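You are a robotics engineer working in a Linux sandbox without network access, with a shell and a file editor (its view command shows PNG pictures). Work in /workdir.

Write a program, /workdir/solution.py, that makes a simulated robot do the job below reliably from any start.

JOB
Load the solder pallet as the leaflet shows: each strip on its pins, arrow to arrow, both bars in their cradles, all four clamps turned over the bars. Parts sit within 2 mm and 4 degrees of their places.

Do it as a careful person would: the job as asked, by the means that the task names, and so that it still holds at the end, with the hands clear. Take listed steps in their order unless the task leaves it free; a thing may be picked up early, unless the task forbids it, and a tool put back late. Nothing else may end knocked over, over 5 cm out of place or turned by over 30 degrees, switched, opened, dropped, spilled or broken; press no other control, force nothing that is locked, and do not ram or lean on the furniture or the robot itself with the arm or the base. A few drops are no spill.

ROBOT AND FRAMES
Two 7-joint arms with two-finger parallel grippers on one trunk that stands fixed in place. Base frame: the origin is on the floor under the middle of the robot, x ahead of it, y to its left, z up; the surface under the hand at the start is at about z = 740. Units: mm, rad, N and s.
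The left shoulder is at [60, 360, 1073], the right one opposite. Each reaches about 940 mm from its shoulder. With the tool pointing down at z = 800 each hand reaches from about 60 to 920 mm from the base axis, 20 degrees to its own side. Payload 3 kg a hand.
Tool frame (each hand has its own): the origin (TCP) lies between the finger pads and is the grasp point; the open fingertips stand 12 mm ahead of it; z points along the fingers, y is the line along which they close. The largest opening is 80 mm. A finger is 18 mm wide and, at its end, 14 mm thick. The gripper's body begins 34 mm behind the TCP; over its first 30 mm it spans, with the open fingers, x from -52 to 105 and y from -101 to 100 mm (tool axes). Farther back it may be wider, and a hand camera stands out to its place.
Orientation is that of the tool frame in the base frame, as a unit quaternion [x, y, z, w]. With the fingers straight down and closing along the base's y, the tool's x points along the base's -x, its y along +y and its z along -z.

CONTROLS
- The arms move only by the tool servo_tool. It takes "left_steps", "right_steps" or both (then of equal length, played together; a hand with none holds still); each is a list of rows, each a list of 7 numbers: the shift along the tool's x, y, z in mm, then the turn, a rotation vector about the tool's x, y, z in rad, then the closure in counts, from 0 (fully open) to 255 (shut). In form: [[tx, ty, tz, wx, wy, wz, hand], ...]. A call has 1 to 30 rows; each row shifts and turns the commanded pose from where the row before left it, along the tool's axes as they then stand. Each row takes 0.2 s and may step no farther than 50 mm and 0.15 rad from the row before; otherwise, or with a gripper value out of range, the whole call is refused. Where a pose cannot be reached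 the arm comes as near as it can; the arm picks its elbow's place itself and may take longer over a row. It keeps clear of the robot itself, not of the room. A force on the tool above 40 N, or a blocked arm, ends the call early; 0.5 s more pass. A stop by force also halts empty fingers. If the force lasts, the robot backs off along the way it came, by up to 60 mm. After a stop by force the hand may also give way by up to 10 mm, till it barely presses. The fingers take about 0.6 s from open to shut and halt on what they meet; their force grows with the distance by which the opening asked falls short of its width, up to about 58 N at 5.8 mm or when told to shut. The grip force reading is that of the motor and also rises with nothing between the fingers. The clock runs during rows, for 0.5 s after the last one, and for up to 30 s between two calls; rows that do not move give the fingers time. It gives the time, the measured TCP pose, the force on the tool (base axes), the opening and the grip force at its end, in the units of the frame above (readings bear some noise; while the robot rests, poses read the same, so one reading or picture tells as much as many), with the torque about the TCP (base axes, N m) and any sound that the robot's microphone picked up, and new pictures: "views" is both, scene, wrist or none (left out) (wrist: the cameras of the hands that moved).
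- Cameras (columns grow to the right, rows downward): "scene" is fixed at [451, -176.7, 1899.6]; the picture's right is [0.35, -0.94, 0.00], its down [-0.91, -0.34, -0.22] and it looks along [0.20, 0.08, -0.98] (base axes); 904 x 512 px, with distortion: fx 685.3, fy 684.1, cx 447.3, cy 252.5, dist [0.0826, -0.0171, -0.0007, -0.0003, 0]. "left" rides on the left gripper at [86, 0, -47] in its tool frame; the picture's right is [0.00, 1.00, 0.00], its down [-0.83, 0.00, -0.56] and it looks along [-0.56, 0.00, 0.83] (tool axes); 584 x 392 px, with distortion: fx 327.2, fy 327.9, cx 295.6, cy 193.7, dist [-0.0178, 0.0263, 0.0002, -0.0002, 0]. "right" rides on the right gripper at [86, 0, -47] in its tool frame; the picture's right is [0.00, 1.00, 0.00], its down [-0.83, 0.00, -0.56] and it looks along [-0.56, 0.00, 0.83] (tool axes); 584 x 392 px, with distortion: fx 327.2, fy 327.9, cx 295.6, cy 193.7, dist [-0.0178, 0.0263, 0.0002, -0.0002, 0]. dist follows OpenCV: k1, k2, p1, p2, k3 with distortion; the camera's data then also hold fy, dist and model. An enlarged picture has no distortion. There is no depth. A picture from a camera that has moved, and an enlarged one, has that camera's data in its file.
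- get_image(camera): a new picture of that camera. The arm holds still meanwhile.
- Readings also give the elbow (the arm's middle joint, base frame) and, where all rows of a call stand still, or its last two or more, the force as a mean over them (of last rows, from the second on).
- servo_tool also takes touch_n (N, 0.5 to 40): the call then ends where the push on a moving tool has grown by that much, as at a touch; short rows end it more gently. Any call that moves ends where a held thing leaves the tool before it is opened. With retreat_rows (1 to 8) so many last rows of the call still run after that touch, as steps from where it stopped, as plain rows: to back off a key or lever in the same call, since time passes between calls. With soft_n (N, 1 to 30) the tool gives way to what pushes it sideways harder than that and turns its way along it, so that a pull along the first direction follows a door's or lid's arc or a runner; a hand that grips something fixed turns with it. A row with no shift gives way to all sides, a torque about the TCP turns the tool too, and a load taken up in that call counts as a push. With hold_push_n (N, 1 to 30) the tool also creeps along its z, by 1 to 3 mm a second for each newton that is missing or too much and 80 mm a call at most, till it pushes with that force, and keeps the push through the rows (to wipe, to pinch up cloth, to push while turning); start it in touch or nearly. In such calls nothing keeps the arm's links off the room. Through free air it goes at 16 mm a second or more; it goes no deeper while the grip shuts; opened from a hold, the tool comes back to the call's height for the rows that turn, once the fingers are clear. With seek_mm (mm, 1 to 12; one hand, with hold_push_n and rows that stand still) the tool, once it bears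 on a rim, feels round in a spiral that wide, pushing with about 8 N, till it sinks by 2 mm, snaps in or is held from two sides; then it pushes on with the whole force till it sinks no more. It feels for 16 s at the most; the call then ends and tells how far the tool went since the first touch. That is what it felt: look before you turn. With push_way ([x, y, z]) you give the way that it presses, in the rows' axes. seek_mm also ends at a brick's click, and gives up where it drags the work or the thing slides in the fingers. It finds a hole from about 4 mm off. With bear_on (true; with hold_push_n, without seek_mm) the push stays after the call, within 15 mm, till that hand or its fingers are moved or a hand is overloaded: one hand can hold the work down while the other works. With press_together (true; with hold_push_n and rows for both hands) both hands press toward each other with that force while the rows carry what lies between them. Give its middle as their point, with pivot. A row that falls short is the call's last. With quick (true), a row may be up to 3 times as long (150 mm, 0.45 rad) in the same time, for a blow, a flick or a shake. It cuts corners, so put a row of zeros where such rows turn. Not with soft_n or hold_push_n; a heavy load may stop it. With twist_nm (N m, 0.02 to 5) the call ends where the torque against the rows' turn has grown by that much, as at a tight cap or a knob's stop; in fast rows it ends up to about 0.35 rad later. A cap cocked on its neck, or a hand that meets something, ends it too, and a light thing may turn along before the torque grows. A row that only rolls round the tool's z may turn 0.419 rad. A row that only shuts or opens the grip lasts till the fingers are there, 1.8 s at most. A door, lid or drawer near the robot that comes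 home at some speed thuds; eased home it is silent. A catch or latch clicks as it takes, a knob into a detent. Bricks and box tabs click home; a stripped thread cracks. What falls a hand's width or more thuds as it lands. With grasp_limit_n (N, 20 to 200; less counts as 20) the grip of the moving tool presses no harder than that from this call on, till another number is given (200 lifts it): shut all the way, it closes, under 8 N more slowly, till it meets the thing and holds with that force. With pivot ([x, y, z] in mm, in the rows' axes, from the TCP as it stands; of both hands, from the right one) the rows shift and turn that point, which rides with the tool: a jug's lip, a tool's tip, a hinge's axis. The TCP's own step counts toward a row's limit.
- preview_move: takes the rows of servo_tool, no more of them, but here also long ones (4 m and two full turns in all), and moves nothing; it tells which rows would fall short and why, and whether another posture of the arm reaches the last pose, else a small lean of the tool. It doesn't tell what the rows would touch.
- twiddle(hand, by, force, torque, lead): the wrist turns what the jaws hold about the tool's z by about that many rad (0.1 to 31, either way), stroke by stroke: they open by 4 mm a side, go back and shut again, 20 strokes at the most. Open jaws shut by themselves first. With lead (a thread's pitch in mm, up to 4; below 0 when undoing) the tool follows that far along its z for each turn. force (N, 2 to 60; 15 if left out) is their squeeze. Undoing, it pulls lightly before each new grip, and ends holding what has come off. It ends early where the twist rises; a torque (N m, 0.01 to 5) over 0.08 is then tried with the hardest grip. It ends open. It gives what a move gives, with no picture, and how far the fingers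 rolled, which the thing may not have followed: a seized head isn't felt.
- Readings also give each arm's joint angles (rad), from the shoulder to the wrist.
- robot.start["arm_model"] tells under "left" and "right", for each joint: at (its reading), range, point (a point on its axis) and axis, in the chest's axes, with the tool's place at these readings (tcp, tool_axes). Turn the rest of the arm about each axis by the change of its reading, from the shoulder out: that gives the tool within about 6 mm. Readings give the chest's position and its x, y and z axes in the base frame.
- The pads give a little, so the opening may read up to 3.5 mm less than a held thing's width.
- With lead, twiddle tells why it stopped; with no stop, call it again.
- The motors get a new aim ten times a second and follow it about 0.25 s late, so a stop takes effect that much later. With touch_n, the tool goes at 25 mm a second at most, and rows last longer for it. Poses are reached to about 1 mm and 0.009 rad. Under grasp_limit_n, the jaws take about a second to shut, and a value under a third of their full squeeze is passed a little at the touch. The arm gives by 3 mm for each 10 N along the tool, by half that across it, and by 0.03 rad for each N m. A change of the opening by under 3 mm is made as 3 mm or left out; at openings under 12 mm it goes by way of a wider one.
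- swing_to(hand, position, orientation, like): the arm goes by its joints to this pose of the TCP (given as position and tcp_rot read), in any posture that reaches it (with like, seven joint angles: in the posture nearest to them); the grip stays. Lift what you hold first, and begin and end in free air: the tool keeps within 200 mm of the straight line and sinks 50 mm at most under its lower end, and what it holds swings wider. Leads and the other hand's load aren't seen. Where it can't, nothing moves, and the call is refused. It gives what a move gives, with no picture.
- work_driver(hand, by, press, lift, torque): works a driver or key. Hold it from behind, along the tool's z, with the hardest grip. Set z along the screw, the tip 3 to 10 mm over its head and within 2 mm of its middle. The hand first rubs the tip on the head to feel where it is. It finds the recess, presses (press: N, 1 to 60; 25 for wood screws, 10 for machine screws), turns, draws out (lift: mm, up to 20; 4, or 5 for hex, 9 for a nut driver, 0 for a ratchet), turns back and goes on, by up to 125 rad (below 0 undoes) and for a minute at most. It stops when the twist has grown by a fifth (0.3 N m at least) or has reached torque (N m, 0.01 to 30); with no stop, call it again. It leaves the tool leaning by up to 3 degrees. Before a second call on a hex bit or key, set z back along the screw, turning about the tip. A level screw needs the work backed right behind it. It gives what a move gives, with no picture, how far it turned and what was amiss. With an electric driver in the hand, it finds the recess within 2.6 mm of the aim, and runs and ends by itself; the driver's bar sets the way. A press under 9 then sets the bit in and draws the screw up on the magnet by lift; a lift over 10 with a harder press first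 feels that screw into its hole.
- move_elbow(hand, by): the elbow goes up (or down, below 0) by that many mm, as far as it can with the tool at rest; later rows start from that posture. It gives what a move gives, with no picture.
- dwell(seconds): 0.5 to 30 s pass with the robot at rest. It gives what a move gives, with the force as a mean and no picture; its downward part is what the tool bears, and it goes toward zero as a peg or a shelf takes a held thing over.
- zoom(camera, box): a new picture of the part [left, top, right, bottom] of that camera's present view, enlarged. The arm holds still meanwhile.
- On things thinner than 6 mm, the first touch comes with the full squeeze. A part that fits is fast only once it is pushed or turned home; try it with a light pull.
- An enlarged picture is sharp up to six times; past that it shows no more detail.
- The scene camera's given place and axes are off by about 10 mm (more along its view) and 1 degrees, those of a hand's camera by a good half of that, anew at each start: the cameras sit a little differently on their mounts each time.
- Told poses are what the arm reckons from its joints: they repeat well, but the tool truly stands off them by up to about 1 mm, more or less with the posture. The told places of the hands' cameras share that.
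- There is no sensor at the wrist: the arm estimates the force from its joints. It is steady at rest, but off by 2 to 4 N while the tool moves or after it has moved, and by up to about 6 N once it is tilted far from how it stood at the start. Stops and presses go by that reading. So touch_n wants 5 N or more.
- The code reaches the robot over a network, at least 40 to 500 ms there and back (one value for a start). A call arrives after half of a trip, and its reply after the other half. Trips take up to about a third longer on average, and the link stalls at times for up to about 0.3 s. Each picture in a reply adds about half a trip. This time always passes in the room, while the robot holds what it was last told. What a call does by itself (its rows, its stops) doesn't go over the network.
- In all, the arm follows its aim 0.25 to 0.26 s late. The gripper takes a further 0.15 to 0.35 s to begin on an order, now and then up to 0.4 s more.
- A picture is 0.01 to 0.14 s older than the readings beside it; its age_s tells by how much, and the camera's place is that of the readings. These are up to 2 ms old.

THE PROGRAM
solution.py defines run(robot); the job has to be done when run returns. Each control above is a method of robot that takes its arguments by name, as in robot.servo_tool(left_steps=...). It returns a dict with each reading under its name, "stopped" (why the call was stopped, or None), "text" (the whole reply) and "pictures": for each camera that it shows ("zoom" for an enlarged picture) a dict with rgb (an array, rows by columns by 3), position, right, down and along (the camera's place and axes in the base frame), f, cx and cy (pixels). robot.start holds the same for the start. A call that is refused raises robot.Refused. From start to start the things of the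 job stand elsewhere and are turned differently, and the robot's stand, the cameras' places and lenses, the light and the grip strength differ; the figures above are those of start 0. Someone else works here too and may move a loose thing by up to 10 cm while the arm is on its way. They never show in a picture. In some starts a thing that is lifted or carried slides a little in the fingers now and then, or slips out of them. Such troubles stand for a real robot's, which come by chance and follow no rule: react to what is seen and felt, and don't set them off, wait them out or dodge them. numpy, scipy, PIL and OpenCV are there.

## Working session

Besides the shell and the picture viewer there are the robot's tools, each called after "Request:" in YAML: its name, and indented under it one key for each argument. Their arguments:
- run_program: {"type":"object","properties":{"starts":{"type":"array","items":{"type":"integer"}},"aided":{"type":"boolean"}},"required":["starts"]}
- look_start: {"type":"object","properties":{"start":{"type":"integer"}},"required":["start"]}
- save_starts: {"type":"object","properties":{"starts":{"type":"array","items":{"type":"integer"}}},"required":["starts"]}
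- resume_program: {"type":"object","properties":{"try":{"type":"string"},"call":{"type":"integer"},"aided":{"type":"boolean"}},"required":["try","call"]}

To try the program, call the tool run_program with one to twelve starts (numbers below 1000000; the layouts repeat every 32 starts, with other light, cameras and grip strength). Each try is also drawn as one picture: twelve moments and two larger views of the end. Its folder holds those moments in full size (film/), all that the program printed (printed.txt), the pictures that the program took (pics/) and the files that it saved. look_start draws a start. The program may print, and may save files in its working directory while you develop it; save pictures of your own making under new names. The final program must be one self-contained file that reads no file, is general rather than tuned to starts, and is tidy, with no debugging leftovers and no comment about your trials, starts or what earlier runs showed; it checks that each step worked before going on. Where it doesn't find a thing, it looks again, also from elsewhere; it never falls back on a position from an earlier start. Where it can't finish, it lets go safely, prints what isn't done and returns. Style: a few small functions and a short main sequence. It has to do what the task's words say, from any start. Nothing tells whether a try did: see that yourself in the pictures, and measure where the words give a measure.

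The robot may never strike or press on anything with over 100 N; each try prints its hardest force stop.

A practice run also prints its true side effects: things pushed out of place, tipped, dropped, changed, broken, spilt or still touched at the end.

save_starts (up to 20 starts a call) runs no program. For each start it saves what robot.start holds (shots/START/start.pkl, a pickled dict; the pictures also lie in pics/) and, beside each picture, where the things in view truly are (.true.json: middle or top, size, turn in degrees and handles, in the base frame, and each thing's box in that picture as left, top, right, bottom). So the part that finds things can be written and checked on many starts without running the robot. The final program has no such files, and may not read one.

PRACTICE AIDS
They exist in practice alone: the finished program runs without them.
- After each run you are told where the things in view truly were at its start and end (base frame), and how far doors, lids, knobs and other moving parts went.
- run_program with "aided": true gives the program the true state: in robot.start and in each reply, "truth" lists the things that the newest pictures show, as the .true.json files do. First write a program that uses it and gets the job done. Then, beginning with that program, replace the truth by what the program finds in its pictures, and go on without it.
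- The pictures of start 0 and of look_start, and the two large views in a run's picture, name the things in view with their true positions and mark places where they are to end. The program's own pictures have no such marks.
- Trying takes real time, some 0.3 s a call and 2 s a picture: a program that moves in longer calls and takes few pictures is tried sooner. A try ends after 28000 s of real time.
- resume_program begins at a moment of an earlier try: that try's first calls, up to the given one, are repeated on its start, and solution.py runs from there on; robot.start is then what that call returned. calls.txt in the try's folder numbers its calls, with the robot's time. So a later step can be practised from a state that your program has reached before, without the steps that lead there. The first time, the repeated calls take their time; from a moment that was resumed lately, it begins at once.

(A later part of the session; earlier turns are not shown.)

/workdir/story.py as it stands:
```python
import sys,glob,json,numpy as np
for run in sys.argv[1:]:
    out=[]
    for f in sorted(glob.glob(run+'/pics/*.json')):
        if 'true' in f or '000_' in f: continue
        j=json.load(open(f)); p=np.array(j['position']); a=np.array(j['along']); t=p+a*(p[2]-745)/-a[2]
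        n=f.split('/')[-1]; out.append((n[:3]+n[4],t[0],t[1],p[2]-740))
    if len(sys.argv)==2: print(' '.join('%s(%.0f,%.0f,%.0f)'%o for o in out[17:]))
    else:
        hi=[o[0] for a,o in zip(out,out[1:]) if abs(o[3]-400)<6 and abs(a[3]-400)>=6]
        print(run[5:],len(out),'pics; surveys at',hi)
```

Request:
run_program:
  starts: [544,545,546,547,548,549,550,551,552,553,554,555]

```text
start 544: the program ran to its end; ended at 572 s after 270 calls; force stops 0; side effects: none; picture: runs/053_start544/film.png
truly, at the start (base frame, mm): green socket strip middle [684.0, 104.0, 748.0], turned -136.0 degrees; green socket strip middle [801.0, -393.0, 748.0], turned 52.0 degrees; green socket strip middle [540.0, 86.0, 748.0], turned -175.0 degrees; blue socket strip middle [666.0, -326.0, 748.0], turned 5.0 degrees; blue socket strip middle [830.0, 77.0, 748.0], turned 123.0 degrees; blue socket strip middle [553.0, -353.0, 748.0], turned -163.0 degrees; hold-down bar middle [659.0, 230.0, 749.0], turned 33.0 degrees; hold-down bar middle [837.0, -525.0, 749.0], turned 170.0 degrees; front right turn clamp middle [658.0, -239.0, 774.0], turned to 0.0 degrees (shut 0.0, open 90.0); black solder pallet middle [715.0, -120.0, 752.0], turned -90.0 degrees; back right turn clamp middle [778.0, -239.0, 774.0], turned to 0.0 degrees (shut 0.0, open 90.0); front left turn clamp middle [658.0, -1.0, 774.0], turned to 0.0 degrees (shut 0.0, open 90.0); back left turn clamp middle [778.0, -1.0, 774.0], turned to 0.0 degrees (shut 0.0, open 90.0); leaflet middle [1017.0, -111.0, 873.0], turned -90.0 degrees
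truly, at the end (base frame, mm): green socket strip middle [656.0, -61.0, 751.0], turned -90.0 degrees; green socket strip middle [655.0, -176.0, 751.0], turned -90.0 degrees; green socket strip middle [655.0, -119.0, 751.0], turned -90.0 degrees; blue socket strip middle [776.0, -61.0, 751.0], turned -90.0 degrees; blue socket strip middle [775.0, -177.0, 751.0], turned -90.0 degrees; blue socket strip middle [775.0, -119.0, 751.0], turned -90.0 degrees; hold-down bar middle [655.0, -119.0, 769.0], turned 90.0 degrees; hold-down bar middle [775.0, -119.0, 769.0], turned -90.0 degrees; front right turn clamp middle [655.0, -235.0, 774.0], turned to 90.0 degrees (shut 0.0, open 90.0)
truly, parts that move: front right turn clamp turns from 0 (shut) to 90 (open) degrees: 0 at the start, 0 to 90 on the way, 90 at the end; back right turn clamp turns from 0 (shut) to 90 (open) degrees: 0 at the start, 0 to 90 on the way, 90 at the end; front left turn clamp turns from 0 (shut) to 90 (open) degrees: 0 at the start, 0 to 89.2 on the way, 89.2 at the end; back left turn clamp turns from 0 (shut) to 90 (open) degrees: 0 at the start, 0 to 90 on the way, 90 at the end
The pallet is loaded and clamped.

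start 545: the program ran to its end; ended at 519 s after 252 calls; force stops 0; side effects: none; picture: runs/053_start545/film.png
truly, at the start (base frame, mm): green socket strip middle [715.0, 46.0, 748.0], turned 6.0 degrees; green socket strip middle [855.0, -499.0, 748.0], turned -137.0 degrees; green socket strip middle [714.0, 220.0, 748.0], turned 13.0 degrees; blue socket strip middle [628.0, -349.0, 748.0], turned -90.0 degrees; blue socket strip middle [486.0, -122.0, 748.0], turned -27.0 degrees; blue socket strip middle [496.0, -324.0, 748.0], turned 14.0 degrees; hold-down bar middle [597.0, 116.0, 749.0], turned -65.0 degrees; hold-down bar middle [658.0, -536.0, 749.0], turned 116.0 degrees; front right turn clamp middle [608.0, -289.0, 774.0], turned to 0.0 degrees (shut 0.0, open 90.0); front left turn clamp middle [608.0, -51.0, 774.0], turned to 0.0 degrees (shut 0.0, open 90.0); black solder pallet middle [665.0, -170.0, 752.0], turned -90.0 degrees; back right turn clamp middle [728.0, -289.0, 774.0], turned to 0.0 degrees (shut 0.0, open 90.0); back left turn clamp middle [728.0, -51.0, 774.0], turned to 0.0 degrees (shut 0.0, open 90.0); leaflet middle [909.0, -168.0, 873.0], turned -89.0 degrees
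truly, at the end (base frame, mm): green socket strip middle [605.0, -112.0, 751.0], turned -91.0 degrees; green socket strip middle [604.0, -228.0, 751.0], turned -91.0 degrees; green socket strip middle [604.0, -170.0, 751.0], turned -91.0 degrees; blue socket strip middle [724.0, -172.0, 751.0], turned -91.0 degrees; blue socket strip middle [725.0, -114.0, 751.0], turned -91.0 degrees; blue socket strip middle [724.0, -229.0, 751.0], turned -91.0 degrees; hold-down bar middle [724.0, -171.0, 769.0], turned -91.0 degrees; hold-down bar middle [604.0, -170.0, 769.0], turned 89.0 degrees; front right turn clamp middle [603.0, -287.0, 774.0], turned to 90.0 degrees (shut 0.0, open 90.0)
truly, parts that move: front right turn clamp turns from 0 (shut) to 90 (open) degrees: 0 at the start, 0 to 90 on the way, 90 at the end; front left turn clamp turns from 0 (shut) to 90 (open) degrees: 0 at the start, 0 to 90 on the way, 90 at the end; back right turn clamp turns from 0 (shut) to 90 (open) degrees: 0 at the start, 0 to 90 on the way, 90 at the end; back left turn clamp turns from 0 (shut) to 90 (open) degrees: 0 at the start, 0 to 90 on the way, 90 at the end
The pallet is loaded and clamped.

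start 546: the program ran to its end; ended at 631 s after 249 calls; force stops 0; side effects: none; picture: runs/053_start546/film.png
truly, at the start (base frame, mm): green socket strip middle [556.0, 30.0, 748.0], turned -100.0 degrees; green socket strip middle [723.0, -460.0, 748.0], turned 155.0 degrees; green socket strip middle [703.0, 33.0, 748.0], turned 30.0 degrees; blue socket strip middle [515.0, -373.0, 748.0], turned 122.0 degrees; blue socket strip middle [527.0, 128.0, 748.0], turned -19.0 degrees; blue socket strip middle [580.0, -502.0, 748.0], turned 57.0 degrees; hold-down bar middle [740.0, 242.0, 749.0], turned -174.0 degrees; hold-down bar middle [756.0, -585.0, 749.0], turned -165.0 degrees; front left turn clamp middle [608.0, -51.0, 774.0], turned to 0.0 degrees (shut 0.0, open 90.0); front right turn clamp middle [608.0, -289.0, 774.0], turned to 0.0 degrees (shut 0.0, open 90.0); black solder pallet middle [665.0, -170.0, 752.0], turned -90.0 degrees; back left turn clamp middle [728.0, -51.0, 774.0], turned to 0.0 degrees (shut 0.0, open 90.0); back right turn clamp middle [728.0, -289.0, 774.0], turned to 0.0 degrees (shut 0.0, open 90.0); leaflet middle [942.0, -94.0, 873.0], turned -85.0 degrees
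truly, at the end (base frame, mm): green socket strip middle [604.0, -113.0, 751.0], turned -90.0 degrees; green socket strip middle [604.0, -229.0, 751.0], turned -90.0 degrees; green socket strip middle [604.0, -171.0, 751.0], turned -90.0 degrees; blue socket strip middle [724.0, -170.0, 751.0], turned -90.0 degrees; blue socket strip middle [724.0, -112.0, 751.0], turned -90.0 degrees; blue socket strip middle [724.0, -229.0, 751.0], turned -90.0 degrees; hold-down bar middle [604.0, -171.0, 769.0], turned -90.0 degrees; hold-down bar middle [724.0, -171.0, 769.0], turned -90.0 degrees; front right turn clamp middle [604.0, -287.0, 774.0], turned to 90.0 degrees (shut 0.0, open 90.0)
truly, parts that move: front left turn clamp turns from 0 (shut) to 90 (open) degrees: 0 at the start, 0 to 90 on the way, 90 at the end; front right turn clamp turns from 0 (shut) to 90 (open) degrees: 0 at the start, 0 to 90 on the way, 90 at the end; back left turn clamp turns from 0 (shut) to 90 (open) degrees: 0 at the start, 0 to 90 on the way, 90 at the end; back right turn clamp turns from 0 (shut) to 90 (open) degrees: 0 at the start, 0 to 90 on the way, 90 at the end
The pallet is loaded and clamped.

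start 547: the program ran to its end; ended at 751 s after 298 calls; force stops 0; side effects: none; picture: runs/053_start547/film.png
truly, at the start (base frame, mm): green socket strip middle [679.0, 164.0, 748.0], turned -136.0 degrees; green socket strip middle [782.0, -275.0, 748.0], turned 149.0 degrees; green socket strip middle [677.0, 342.0, 748.0], turned 119.0 degrees; blue socket strip middle [638.0, -297.0, 748.0], turned 95.0 degrees; blue socket strip middle [810.0, 169.0, 748.0], turned -65.0 degrees; blue socket strip middle [755.0, -395.0, 748.0], turned 83.0 degrees; hold-down bar middle [805.0, 367.0, 749.0], turned -99.0 degrees; hold-down bar middle [870.0, -491.0, 749.0], turned 115.0 degrees; front right turn clamp middle [708.0, -189.0, 774.0], turned to 0.0 degrees (shut 0.0, open 90.0); front left turn clamp middle [708.0, 49.0, 774.0], turned to 0.0 degrees (shut 0.0, open 90.0); black solder pallet middle [765.0, -70.0, 752.0], turned -90.0 degrees; back right turn clamp middle [828.0, -189.0, 774.0], turned to 0.0 degrees (shut 0.0, open 90.0); back left turn clamp middle [828.0, 49.0, 774.0], turned to 0.0 degrees (shut 0.0, open 90.0)
truly, at the end (base frame, mm): green socket strip middle [705.0, -10.0, 751.0], turned -91.0 degrees; green socket strip middle [705.0, -68.0, 751.0], turned -91.0 degrees; green socket strip middle [704.0, -126.0, 751.0], turned -91.0 degrees; blue socket strip middle [826.0, -12.0, 751.0], turned -91.0 degrees; blue socket strip middle [824.0, -128.0, 751.0], turned -91.0 degrees; blue socket strip middle [825.0, -70.0, 751.0], turned -90.0 degrees; hold-down bar middle [705.0, -68.0, 769.0], turned -91.0 degrees; hold-down bar middle [825.0, -69.0, 769.0], turned -91.0 degrees
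truly, parts that move: front right turn clamp turns from 0 (shut) to 90 (open) degrees: 0 at the start, 0 to 90 on the way, 90 at the end; front left turn clamp turns from 0 (shut) to 90 (open) degrees: 0 at the start, 0 to 90 on the way, 90 at the end; back right turn clamp turns from 0 (shut) to 90 (open) degrees: 0 at the start, 0 to 90 on the way, 90 at the end; back left turn clamp turns from 0 (shut) to 90 (open) degrees: 0 at the start, 0 to 90 on the way, 90 at the end
The pallet is loaded and clamped.

start 548: the program ran to its end; ended at 685 s after 292 calls; force stops 0; side effects: none; picture: runs/053_start548/film.png
truly, at the start (base frame, mm): green socket strip middle [585.0, 43.0, 748.0], turned 163.0 degrees; green socket strip middle [837.0, -444.0, 748.0], turned 115.0 degrees; green socket strip middle [634.0, 163.0, 748.0], turned -94.0 degrees; blue socket strip middle [597.0, -428.0, 748.0], turned 130.0 degrees; blue socket strip middle [875.0, 70.0, 748.0], turned 74.0 degrees; blue socket strip middle [590.0, -313.0, 748.0], turned -169.0 degrees; hold-down bar middle [683.0, 330.0, 749.0], turned -112.0 degrees; hold-down bar middle [708.0, -432.0, 749.0], turned 69.0 degrees; front right turn clamp middle [708.0, -239.0, 774.0], turned to 0.0 degrees (shut 0.0, open 90.0); front left turn clamp middle [708.0, -1.0, 774.0], turned to 0.0 degrees (shut 0.0, open 90.0); black solder pallet middle [765.0, -120.0, 752.0], turned -90.0 degrees; back right turn clamp middle [828.0, -239.0, 774.0], turned to 0.0 degrees (shut 0.0, open 90.0); back left turn clamp middle [828.0, -1.0, 774.0], turned to 0.0 degrees (shut 0.0, open 90.0)
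truly, at the end (base frame, mm): green socket strip middle [704.0, -61.0, 751.0], turned -89.0 degrees; green socket strip middle [705.0, -177.0, 751.0], turned -90.0 degrees; green socket strip middle [704.0, -119.0, 751.0], turned -89.0 degrees; blue socket strip middle [825.0, -118.0, 751.0], turned -89.0 degrees; blue socket strip middle [825.0, -176.0, 751.0], turned -89.0 degrees; blue socket strip middle [824.0, -60.0, 751.0], turned -89.0 degrees; hold-down bar middle [705.0, -119.0, 769.0], turned -89.0 degrees; hold-down bar middle [825.0, -118.0, 769.0], turned 91.0 degrees
truly, parts that move: front right turn clamp turns from 0 (shut) to 90 (open) degrees: 0 at the start, 0 to 90 on the way, 90 at the end; front left turn clamp turns from 0 (shut) to 90 (open) degrees: 0 at the start, 0 to 90 on the way, 90 at the end; back right turn clamp turns from 0 (shut) to 90 (open) degrees: 0 at the start, 0 to 90 on the way, 90 at the end; back left turn clamp turns from 0 (shut) to 90 (open) degrees: 0 at the start, 0 to 90 on the way, 90 at the end
The pallet is loaded and clamped.

start 549: the program ran to its end; ended at 692 s after 293 calls; force stops 0; side effects: none; picture: runs/053_start549/film.png
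truly, at the start (base frame, mm): green socket strip middle [666.0, 51.0, 748.0], turned 97.0 degrees; green socket strip middle [796.0, -349.0, 748.0], turned -87.0 degrees; green socket strip middle [797.0, 242.0, 748.0], turned 101.0 degrees; blue socket strip middle [791.0, -468.0, 748.0], turned 4.0 degrees; blue socket strip middle [823.0, 73.0, 748.0], turned -117.0 degrees; blue socket strip middle [496.0, -209.0, 748.0], turned 6.0 degrees; hold-down bar middle [570.0, 160.0, 749.0], turned -169.0 degrees; hold-down bar middle [584.0, -426.0, 749.0], turned 135.0 degrees; front left turn clamp middle [608.0, -51.0, 774.0], turned to 0.0 degrees (shut 0.0, open 90.0); black solder pallet middle [665.0, -170.0, 752.0], turned -90.0 degrees; front right turn clamp middle [608.0, -289.0, 774.0], turned to 0.0 degrees (shut 0.0, open 90.0); back left turn clamp middle [728.0, -51.0, 774.0], turned to 0.0 degrees (shut 0.0, open 90.0); back right turn clamp middle [728.0, -289.0, 774.0], turned to 0.0 degrees (shut 0.0, open 90.0)
truly, at the end (base frame, mm): green socket strip middle [604.0, -112.0, 751.0], turned -91.0 degrees; green socket strip middle [604.0, -170.0, 751.0], turned -90.0 degrees; green socket strip middle [603.0, -228.0, 751.0], turned -91.0 degrees; blue socket strip middle [724.0, -171.0, 751.0], turned -91.0 degrees; blue socket strip middle [723.0, -229.0, 751.0], turned -91.0 degrees; blue socket strip middle [724.0, -113.0, 751.0], turned -91.0 degrees; hold-down bar middle [604.0, -170.0, 769.0], turned -91.0 degrees; hold-down bar middle [724.0, -171.0, 769.0], turned 89.0 degrees; front right turn clamp middle [603.0, -286.0, 774.0], turned to 90.0 degrees (shut 0.0, open 90.0)
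truly, parts that move: front left turn clamp turns from 0 (shut) to 90 (open) degrees: 0 at the start, 0 to 90 on the way, 90 at the end; front right turn clamp turns from 0 (shut) to 90 (open) degrees: 0 at the start, 0 to 90 on the way, 90 at the end; back left turn clamp turns from 0 (shut) to 90 (open) degrees: 0 at the start, 0 to 89.2 on the way, 89.2 at the end; back right turn clamp turns from 0 (shut) to 90 (open) degrees: 0 at the start, 0 to 90 on the way, 90 at the end
The pallet is loaded and clamped.

start 550: the program ran to its end; ended at 618 s after 285 calls; force stops 0; side effects: none; picture: runs/053_start550/film.png
truly, at the start (base frame, mm): green socket strip middle [792.0, 70.0, 748.0], turned -61.0 degrees; green socket strip middle [742.0, -393.0, 748.0], turned 67.0 degrees; green socket strip middle [904.0, 105.0, 748.0], turned 7.0 degrees; blue socket strip middle [761.0, -589.0, 748.0], turned -21.0 degrees; blue socket strip middle [828.0, 223.0, 748.0], turned -111.0 degrees; blue socket strip middle [608.0, -391.0, 748.0], turned -34.0 degrees; hold-down bar middle [646.0, 195.0, 749.0], turned 35.0 degrees; hold-down bar middle [818.0, -484.0, 749.0], turned 174.0 degrees; front right turn clamp middle [708.0, -289.0, 774.0], turned to 0.0 degrees (shut 0.0, open 90.0); front left turn clamp middle [708.0, -51.0, 774.0], turned to 0.0 degrees (shut 0.0, open 90.0); black solder pallet middle [765.0, -170.0, 752.0], turned -90.0 degrees; back right turn clamp middle [828.0, -289.0, 774.0], turned to 0.0 degrees (shut 0.0, open 90.0); back left turn clamp middle [828.0, -51.0, 774.0], turned to 0.0 degrees (shut 0.0, open 90.0)
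truly, at the end (base frame, mm): green socket strip middle [703.0, -168.0, 751.0], turned -90.0 degrees; green socket strip middle [704.0, -110.0, 751.0], turned -90.0 degrees; green socket strip middle [704.0, -226.0, 751.0], turned -90.0 degrees; blue socket strip middle [824.0, -110.0, 751.0], turned -90.0 degrees; blue socket strip middle [824.0, -226.0, 751.0], turned -90.0 degrees; blue socket strip middle [824.0, -168.0, 751.0], turned -90.0 degrees; hold-down bar middle [704.0, -168.0, 769.0], turned 90.0 degrees; hold-down bar middle [824.0, -168.0, 769.0], turned -90.0 degrees; front right turn clamp middle [704.0, -284.0, 774.0], turned to 90.0 degrees (shut 0.0, open 90.0)
truly, parts that move: front right turn clamp turns from 0 (shut) to 90 (open) degrees: 0 at the start, 0 to 90 on the way, 90 at the end; front left turn clamp turns from 0 (shut) to 90 (open) degrees: 0 at the start, 0 to 90 on the way, 90 at the end; back right turn clamp turns from 0 (shut) to 90 (open) degrees: 0 at the start, 0 to 90 on the way, 90 at the end; back left turn clamp turns from 0 (shut) to 90 (open) degrees: 0 at the start, 0 to 90 on the way, 90 at the end
The pallet is loaded and clamped.

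start 551: the program ran to its end; ended at 582 s after 260 calls; force stops 0; side effects: none; picture: runs/053_start551/film.png
truly, at the start (base frame, mm): green socket strip middle [556.0, 60.0, 748.0], turned -22.0 degrees; green socket strip middle [563.0, -409.0, 748.0], turned -3.0 degrees; green socket strip middle [693.0, 25.0, 748.0], turned 119.0 degrees; blue socket strip middle [762.0, -412.0, 748.0], turned -47.0 degrees; blue socket strip middle [818.0, 85.0, 748.0], turned 109.0 degrees; blue socket strip middle [643.0, -411.0, 748.0], turned -146.0 degrees; hold-down bar middle [675.0, 190.0, 749.0], turned 19.0 degrees; hold-down bar middle [792.0, -517.0, 749.0], turned 4.0 degrees; front right turn clamp middle [658.0, -289.0, 774.0], turned to 0.0 degrees (shut 0.0, open 90.0); front left turn clamp middle [658.0, -51.0, 774.0], turned to 0.0 degrees (shut 0.0, open 90.0); black solder pallet middle [715.0, -170.0, 752.0], turned -90.0 degrees; back right turn clamp middle [778.0, -289.0, 774.0], turned to 0.0 degrees (shut 0.0, open 90.0); back left turn clamp middle [778.0, -51.0, 774.0], turned to 0.0 degrees (shut 0.0, open 90.0)
truly, at the end (base frame, mm): green socket strip middle [655.0, -170.0, 751.0], turned -90.0 degrees; green socket strip middle [656.0, -228.0, 751.0], turned -90.0 degrees; green socket strip middle [656.0, -112.0, 751.0], turned -90.0 degrees; blue socket strip middle [776.0, -112.0, 751.0], turned -90.0 degrees; blue socket strip middle [776.0, -228.0, 751.0], turned -90.0 degrees; blue socket strip middle [776.0, -170.0, 751.0], turned -90.0 degrees; hold-down bar middle [656.0, -170.0, 769.0], turned 90.0 degrees; hold-down bar middle [776.0, -170.0, 769.0], turned 90.0 degrees; front right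 turn clamp middle [656.0, -286.0, 774.0], turned to 90.0 degrees (shut 0.0, open 90.0)
truly, parts that move: front right turn clamp turns from 0 (shut) to 90 (open) degrees: 0 at the start, 0 to 90 on the way, 90 at the end; front left turn clamp turns from 0 (shut) to 90 (open) degrees: 0 at the start, 0 to 90 on the way, 90 at the end; back right turn clamp turns from 0 (shut) to 90 (open) degrees: 0 at the start, 0 to 90 on the way, 90 at the end; back left turn clamp turns from 0 (shut) to 90 (open) degrees: 0 at the start, 0 to 90 on the way, 90 at the end
The pallet is loaded and clamped.

start 552: the program ran to its end; ended at 791 s after 300 calls; force stops 0; side effects: none; picture: runs/053_start552/film.png
truly, at the start (base frame, mm): green socket strip middle [759.0, 236.0, 748.0], turned 140.0 degrees; green socket strip middle [875.0, -458.0, 748.0], turned 83.0 degrees; green socket strip middle [825.0, 124.0, 748.0], turned 86.0 degrees; blue socket strip middle [829.0, -390.0, 748.0], turned -81.0 degrees; blue socket strip middle [841.0, 41.0, 748.0], turned -96.0 degrees; blue socket strip middle [612.0, -432.0, 748.0], turned 100.0 degrees; hold-down bar middle [630.0, 168.0, 749.0], turned 91.0 degrees; hold-down bar middle [615.0, -615.0, 749.0], turned 123.0 degrees; front right turn clamp middle [658.0, -289.0, 774.0], turned to 0.0 degrees (shut 0.0, open 90.0); black solder pallet middle [715.0, -170.0, 752.0], turned -90.0 degrees; front left turn clamp middle [658.0, -51.0, 774.0], turned to 0.0 degrees (shut 0.0, open 90.0); back right turn clamp middle [778.0, -289.0, 774.0], turned to 0.0 degrees (shut 0.0, open 90.0); back left turn clamp middle [778.0, -51.0, 774.0], turned to 0.0 degrees (shut 0.0, open 90.0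); leaflet middle [1016.0, -202.0, 873.0], turned -94.0 degrees
truly, at the end (base frame, mm): green socket strip middle [655.0, -112.0, 751.0], turned -91.0 degrees; green socket strip middle [654.0, -170.0, 751.0], turned -91.0 degrees; green socket strip middle [654.0, -228.0, 751.0], turned -91.0 degrees; blue socket strip middle [775.0, -113.0, 751.0], turned -91.0 degrees; blue socket strip middle [774.0, -229.0, 751.0], turned -90.0 degrees; blue socket strip middle [775.0, -171.0, 751.0], turned -90.0 degrees; hold-down bar middle [774.0, -172.0, 769.0], turned 89.0 degrees; hold-down bar middle [654.0, -170.0, 769.0], turned 89.0 degrees; front right turn clamp middle [653.0, -286.0, 774.0], turned to 90.0 degrees (shut 0.0, open 90.0)
truly, parts that move: front right turn clamp turns from 0 (shut) to 90 (open) degrees: 0 at the start, 0 to 90 on the way, 90 at the end; front left turn clamp turns from 0 (shut) to 90 (open) degrees: 0 at the start, 0 to 90 on the way, 90 at the end; back right turn clamp turns from 0 (shut) to 90 (open) degrees: 0 at the start, 0 to 90 on the way, 90 at the end; back left turn clamp turns from 0 (shut) to 90 (open) degrees: 0 at the start, 0 to 90 on the way, 90 at the end
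The pallet is loaded and clamped.

start 553: the program ran to its end; ended at 560 s after 243 calls; force stops 0; side effects: none; picture: runs/053_start553/film.png
truly, at the start (base frame, mm): green socket strip middle [724.0, 32.0, 748.0], turned -175.0 degrees; green socket strip middle [805.0, -411.0, 748.0], turned 85.0 degrees; green socket strip middle [629.0, -4.0, 748.0], turned -21.0 degrees; blue socket strip middle [514.0, -612.0, 748.0], turned -121.0 degrees; blue socket strip middle [615.0, 193.0, 748.0], turned -98.0 degrees; blue socket strip middle [629.0, -418.0, 748.0], turned 85.0 degrees; hold-down bar middle [505.0, -76.0, 749.0], turned 98.0 degrees; hold-down bar middle [819.0, -523.0, 749.0], turned 32.0 degrees; front right turn clamp middle [608.0, -339.0, 774.0], turned to 0.0 degrees (shut 0.0, open 90.0); black solder pallet middle [665.0, -220.0, 752.0], turned -90.0 degrees; back right turn clamp middle [728.0, -339.0, 774.0], turned to 0.0 degrees (shut 0.0, open 90.0); front left turn clamp middle [608.0, -101.0, 774.0], turned to 0.0 degrees (shut 0.0, open 90.0); back left turn clamp middle [728.0, -101.0, 774.0], turned to 0.0 degrees (shut 0.0, open 90.0)
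truly, at the end (base frame, mm): green socket strip middle [605.0, -279.0, 751.0], turned -90.0 degrees; green socket strip middle [605.0, -221.0, 751.0], turned -90.0 degrees; green socket strip middle [605.0, -164.0, 751.0], turned -90.0 degrees; blue socket strip middle [725.0, -280.0, 751.0], turned -90.0 degrees; blue socket strip middle [725.0, -222.0, 751.0], turned -90.0 degrees; blue socket strip middle [725.0, -164.0, 751.0], turned -90.0 degrees; hold-down bar middle [725.0, -221.0, 769.0], turned 90.0 degrees; hold-down bar middle [605.0, -221.0, 769.0], turned 90.0 degrees; front right turn clamp middle [605.0, -338.0, 774.0], turned to 90.0 degrees (shut 0.0, open 90.0)
truly, parts that move: front right turn clamp turns from 0 (shut) to 90 (open) degrees: 0 at the start, 0 to 90 on the way, 90 at the end; back right turn clamp turns from 0 (shut) to 90 (open) degrees: 0 at the start, 0 to 90 on the way, 90 at the end; front left turn clamp turns from 0 (shut) to 90 (open) degrees: 0 at the start, 0 to 90 on the way, 90 at the end; back left turn clamp turns from 0 (shut) to 90 (open) degrees: 0 at the start, 0 to 90 on the way, 90 at the end
The pallet is loaded and clamped.

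start 554: the program ran to its end; ended at 572 s after 267 calls; force stops 0; side effects: none; picture: runs/053_start554/film.png
truly, at the start (base frame, mm): green socket strip middle [542.0, -73.0, 748.0], turned -24.0 degrees; green socket strip middle [651.0, -651.0, 748.0], turned 46.0 degrees; green socket strip middle [695.0, 48.0, 748.0], turned -39.0 degrees; blue socket strip middle [590.0, -412.0, 748.0], turned -131.0 degrees; blue socket strip middle [548.0, 65.0, 748.0], turned -94.0 degrees; blue socket strip middle [773.0, -356.0, 748.0], turned 106.0 degrees; hold-down bar middle [771.0, 137.0, 749.0], turned 175.0 degrees; hold-down bar middle [794.0, -511.0, 749.0], turned -10.0 degrees; front right turn clamp middle [658.0, -289.0, 774.0], turned to 0.0 degrees (shut 0.0, open 90.0); black solder pallet middle [715.0, -170.0, 752.0], turned -90.0 degrees; back right turn clamp middle [778.0, -289.0, 774.0], turned to 0.0 degrees (shut 0.0, open 90.0); front left turn clamp middle [658.0, -51.0, 774.0], turned to 0.0 degrees (shut 0.0, open 90.0); back left turn clamp middle [778.0, -51.0, 774.0], turned to 0.0 degrees (shut 0.0, open 90.0)
truly, at the end (base frame, mm): green socket strip middle [656.0, -110.0, 751.0], turned -91.0 degrees; green socket strip middle [654.0, -226.0, 751.0], turned -91.0 degrees; green socket strip middle [656.0, -168.0, 751.0], turned -91.0 degrees; blue socket strip middle [775.0, -228.0, 751.0], turned -91.0 degrees; blue socket strip middle [776.0, -112.0, 751.0], turned -91.0 degrees; blue socket strip middle [776.0, -170.0, 751.0], turned -91.0 degrees; hold-down bar middle [656.0, -168.0, 769.0], turned 89.0 degrees; hold-down bar middle [775.0, -170.0, 769.0], turned -91.0 degrees; front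 right turn clamp middle [654.0, -284.0, 774.0], turned to 90.0 degrees (shut 0.0, open 90.0)
truly, parts that move: front right turn clamp turns from 0 (shut) to 90 (open) degrees: 0 at the start, 0 to 90 on the way, 90 at the end; back right turn clamp turns from 0 (shut) to 90 (open) degrees: 0 at the start, 0 to 90 on the way, 90 at the end; front left turn clamp turns from 0 (shut) to 90 (open) degrees: 0 at the start, 0 to 90 on the way, 90 at the end; back left turn clamp turns from 0 (shut) to 90 (open) degrees: 0 at the start, 0 to 90 on the way, 90 at the end
The pallet is loaded and clamped.

start 555: the program ran to its end; ended at 608 s after 268 calls; force stops 0; side effects: none; picture: runs/053_start555/film.png
truly, at the start (base frame, mm): green socket strip middle [806.0, 105.0, 748.0], turned -83.0 degrees; green socket strip middle [859.0, -398.0, 748.0], turned -176.0 degrees; green socket strip middle [650.0, 98.0, 748.0], turned -106.0 degrees; blue socket strip middle [728.0, -351.0, 748.0], turned -133.0 degrees; blue socket strip middle [602.0, 184.0, 748.0], turned 110.0 degrees; blue socket strip middle [844.0, -524.0, 748.0], turned -35.0 degrees; hold-down bar middle [705.0, 300.0, 749.0], turned -156.0 degrees; hold-down bar middle [682.0, -453.0, 749.0], turned -4.0 degrees; front left turn clamp middle [658.0, -1.0, 774.0], turned to 0.0 degrees (shut 0.0, open 90.0); front right turn clamp middle [658.0, -239.0, 774.0], turned to 0.0 degrees (shut 0.0, open 90.0); black solder pallet middle [715.0, -120.0, 752.0], turned -90.0 degrees
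truly, at the end (base frame, mm): green socket strip middle [654.0, -120.0, 751.0], turned -91.0 degrees; green socket strip middle [653.0, -178.0, 751.0], turned -90.0 degrees; green socket strip middle [654.0, -62.0, 751.0], turned -91.0 degrees; blue socket strip middle [774.0, -63.0, 751.0], turned -91.0 degrees; blue socket strip middle [774.0, -121.0, 751.0], turned -90.0 degrees; blue socket strip middle [773.0, -179.0, 751.0], turned -91.0 degrees; hold-down bar middle [654.0, -121.0, 769.0], turned -91.0 degrees; hold-down bar middle [773.0, -121.0, 769.0], turned -91.0 degrees; front right turn clamp middle [653.0, -236.0, 774.0], turned to 90.0 degrees (shut 0.0, open 90.0)
truly, parts that move: front left turn clamp turns from 0 (shut) to 90 (open) degrees: 0 at the start, 0 to 90 on the way, 90 at the end; front right turn clamp turns from 0 (shut) to 90 (open) degrees: 0 at the start, 0 to 90 on the way, 90 at the end; back right turn clamp turns from 0 (shut) to 90 (open) degrees: 0 at the start, 0 to 90 on the way, 90 at the end; back left turn clamp turns from 0 (shut) to 90 (open) degrees: 0 at the start, 0 to 90 on the way, 90 at the end
The pallet is loaded and clamped.
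```

```bash
cd /workdir && python story.py runs/053_* | cut -c1-220; cat events.py; python events.py runs/052_* runs/053_*
```

```text
053_start544 70 pics; surveys at ['052r']
053_start545 68 pics; surveys at ['051r']
053_start546 68 pics; surveys at ['056r']
053_start547 77 pics; surveys at ['055r', '146r']
053_start548 78 pics; surveys at ['053r', '232r']
053_start549 80 pics; surveys at ['053r', '186r']
053_start550 74 pics; surveys at ['053r']
053_start551 69 pics; surveys at ['053r']
053_start552 79 pics; surveys at ['056r', '221r']
053_start553 68 pics; surveys at ['055r']
053_start554 75 pics; surveys at ['052r', '078r']
053_start555 74 pics; surveys at ['054r']
# for every re-survey in a run: the last close picture before it and the overview that follows
import sys,glob,json,numpy as np,cv2
ims=[]
for run in sys.argv[1:]:
    P=[]
    for f in sorted(glob.glob(run+'/pics/*.json')):
        if 'true' in f or '/000_' in f: continue
        P.append((f[:-5]+'.png',json.load(open(f))['position'][2]-740))
    hi=[k for k in range(1,len(P)) if abs(P[k][1]-400)<6 and abs(P[k-1][1]-400)>=6][1:]
    print(run[9:],len(hi),end='; ')
    for k in hi:
        j=max(i for i in range(k) if abs(P[i][1]-380)<6)
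        for i in (j-1,j):
            im=cv2.resize(cv2.imread(P[i][0]),(292,196),interpolation=cv2.INTER_AREA); cv2.putText(im,'%s %s'%(run[14:],P[i][0].split('/')[-1][:3]),(4,14),0,0.5,(0,255,255),1); ims.append(im)
while len(ims)%4: ims.append(ims[0]*0)
cv2.imwrite('pics/t6.png',np.vstack([np.hstack(ims[i:i+4]) for i in range(0,len(ims),4)]))
start537 0; start538 0; start539 0; start540 0; start541 0; start542 1; start543 0; start568 0; start544 0; start545 0; start546 0; start547 1; start548 1; start549 1; start550 0; start551 0; start552 1; start553 0; start554 1; start555 0; 
```

View /workdir/pics/t6.png

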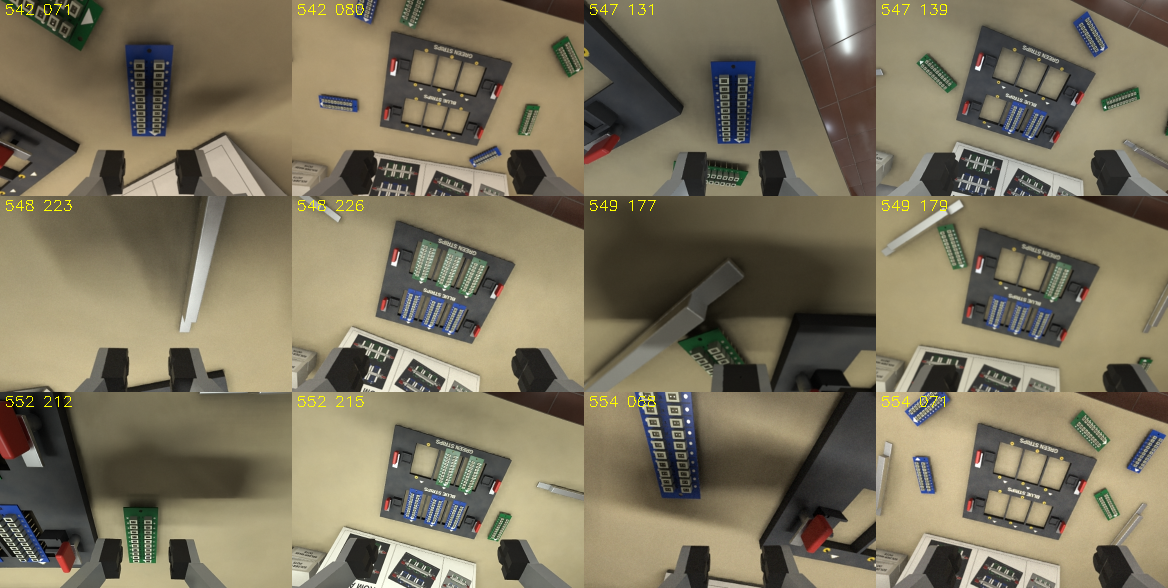

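```bash
cd /workdir && cat calls.py; for a in "052_start542 70 80" "053_start547 130 139" "053_start548 220 225" "053_start549 174 178" "053_start552 209 214" "053_start554 66 70"; do echo "== $a"; python calls.py $a | cut -c1-150; done
```

```text
import sys,glob
run,a,b=sys.argv[1],int(sys.argv[2]),int(sys.argv[3])
pics=[int(f.split('/')[-1][:3]) for f in sorted(glob.glob('runs/%s/pics/*.png'%run)) if '/000_' not in f]
k=0; t0=0; out=[]; cur=0
for l in open('runs/%s/calls.txt'%run):
    n,t,_,name=l.split()[:4]; t=float(t)
    if name=='get_image': cur=pics[k]; k+=1
    if a<=cur<b or (name=='get_image' and cur==b): out.append('\nPIC%d(call %s)'%(cur,n) if name=='get_image' else '%s%.1f'%(name[:2],t-t0))
    t0=t
print(' '.join(out))
== 052_start542 70 80

PIC71(call 52) se2.9 se2.8 se1.5 se1.4 se1.6 se3.8 
PIC80(call 59)
== 053_start547 130 139

PIC131(call 103) se3.1 se2.8 se1.5 se1.4 se1.6 se3.5 
PIC139(call 110)
== 053_start548 220 225

PIC221(call 186) se4.4 
PIC223(call 188) se11.5
== 053_start549 174 178

PIC177(call 146) se3.3
== 053_start552 209 214

PIC212(call 174) se8.9
== 053_start554 66 70

PIC68(call 52) se7.8
```

```bash
cd /workdir && python story.py runs/048_* runs/049_* | cut -c1-120; python events.py runs/048_* runs/049_*
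```

```text
048_start518 75 pics; surveys at ['052r']
048_start520 80 pics; surveys at ['053r', '189r']
048_start522 77 pics; surveys at ['054r', '208r']
048_start523 90 pics; surveys at ['052r', '106r', '295r']
048_start524 79 pics; surveys at ['052r', '128r']
048_start525 67 pics; surveys at ['054r']
048_start527 82 pics; surveys at ['051r', '262r']
049_start528 85 pics; surveys at ['057r', '170r', '244r']
049_start529 74 pics; surveys at ['052r']
049_start531 76 pics; surveys at ['055r', '081r']
049_start532 69 pics; surveys at ['057r']
049_start533 85 pics; surveys at ['052r', '078r', '168r']
049_start534 75 pics; surveys at ['057r', '164r']
049_start536 85 pics; surveys at ['053r', '260r']
start518 0; start520 1; start522 1; start523 2; start524 1; start525 0; start527 1; start528 2; start529 0; start531 1; start532 0; start533 2; start534 1; start536 1; 
```

View /workdir/pics/t6.png

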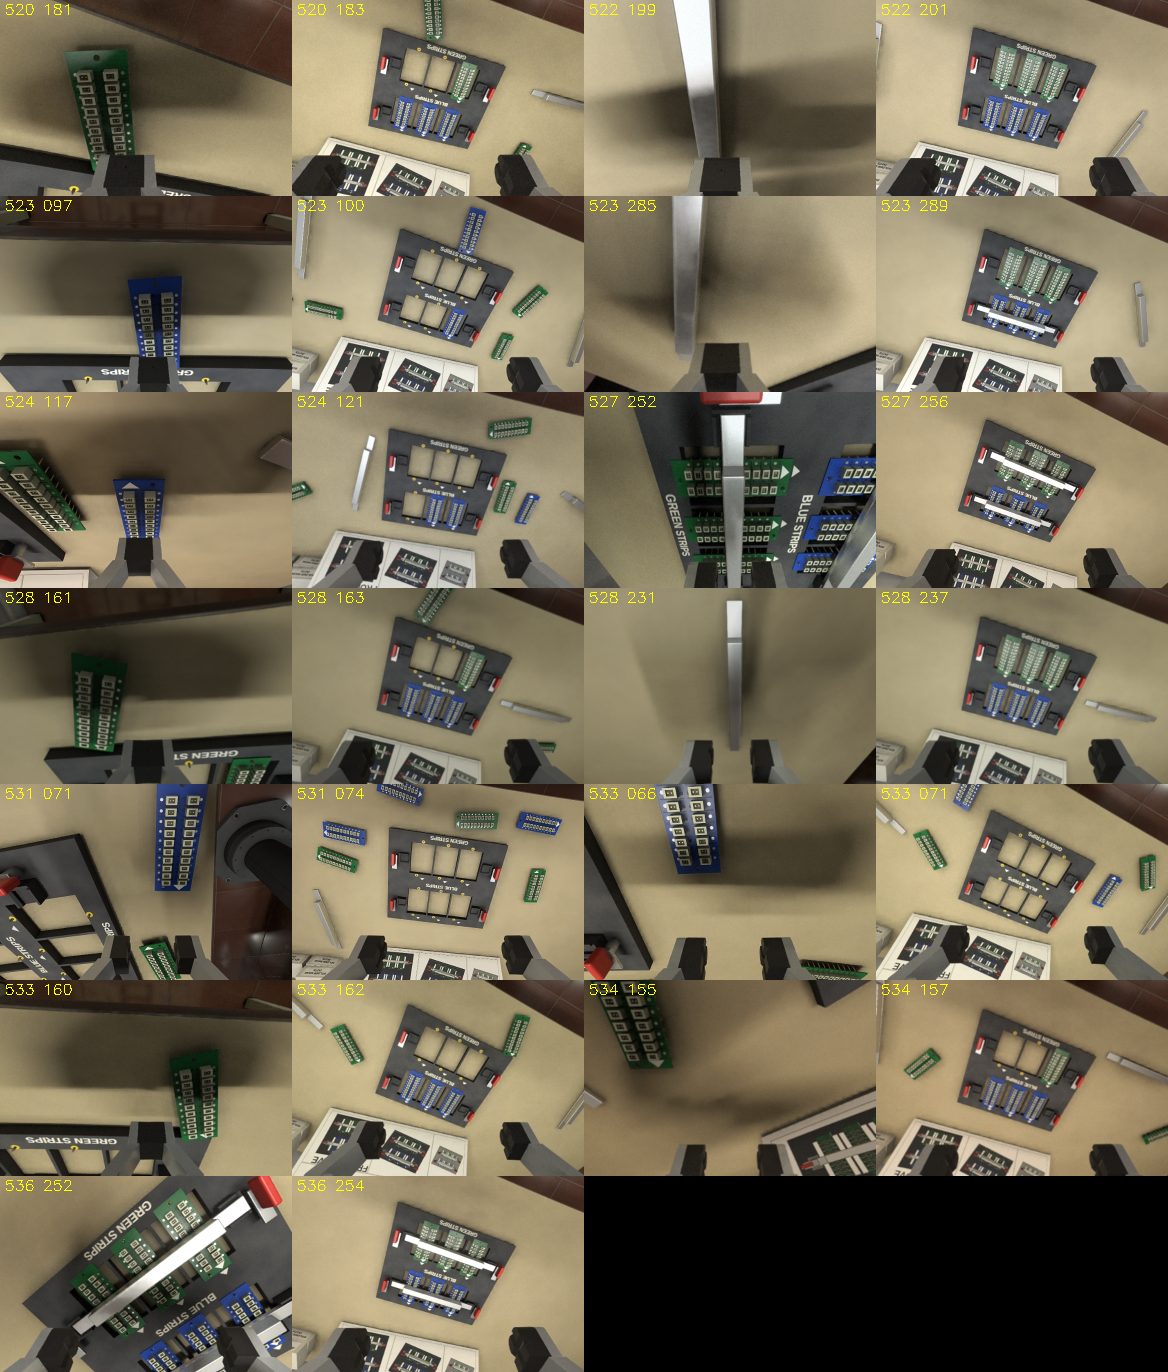

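```bash
cd /workdir && python - <<'EOF'
import glob,cv2,numpy as np
f=sorted(glob.glob('runs/053_start549/pics/*.png')); k=[i for i,x in enumerate(f) if '/177' in x][0]
ims=[cv2.imread(x) for x in f[k-1:k+2]]
for im,x in zip(ims,f[k-1:k+2]): cv2.putText(im,x[-14:],(4,14),0,0.5,(0,255,255),1)
cv2.imwrite('pics/t6.png',np.hstack(ims))
EOF
```

```text
(no output)
```

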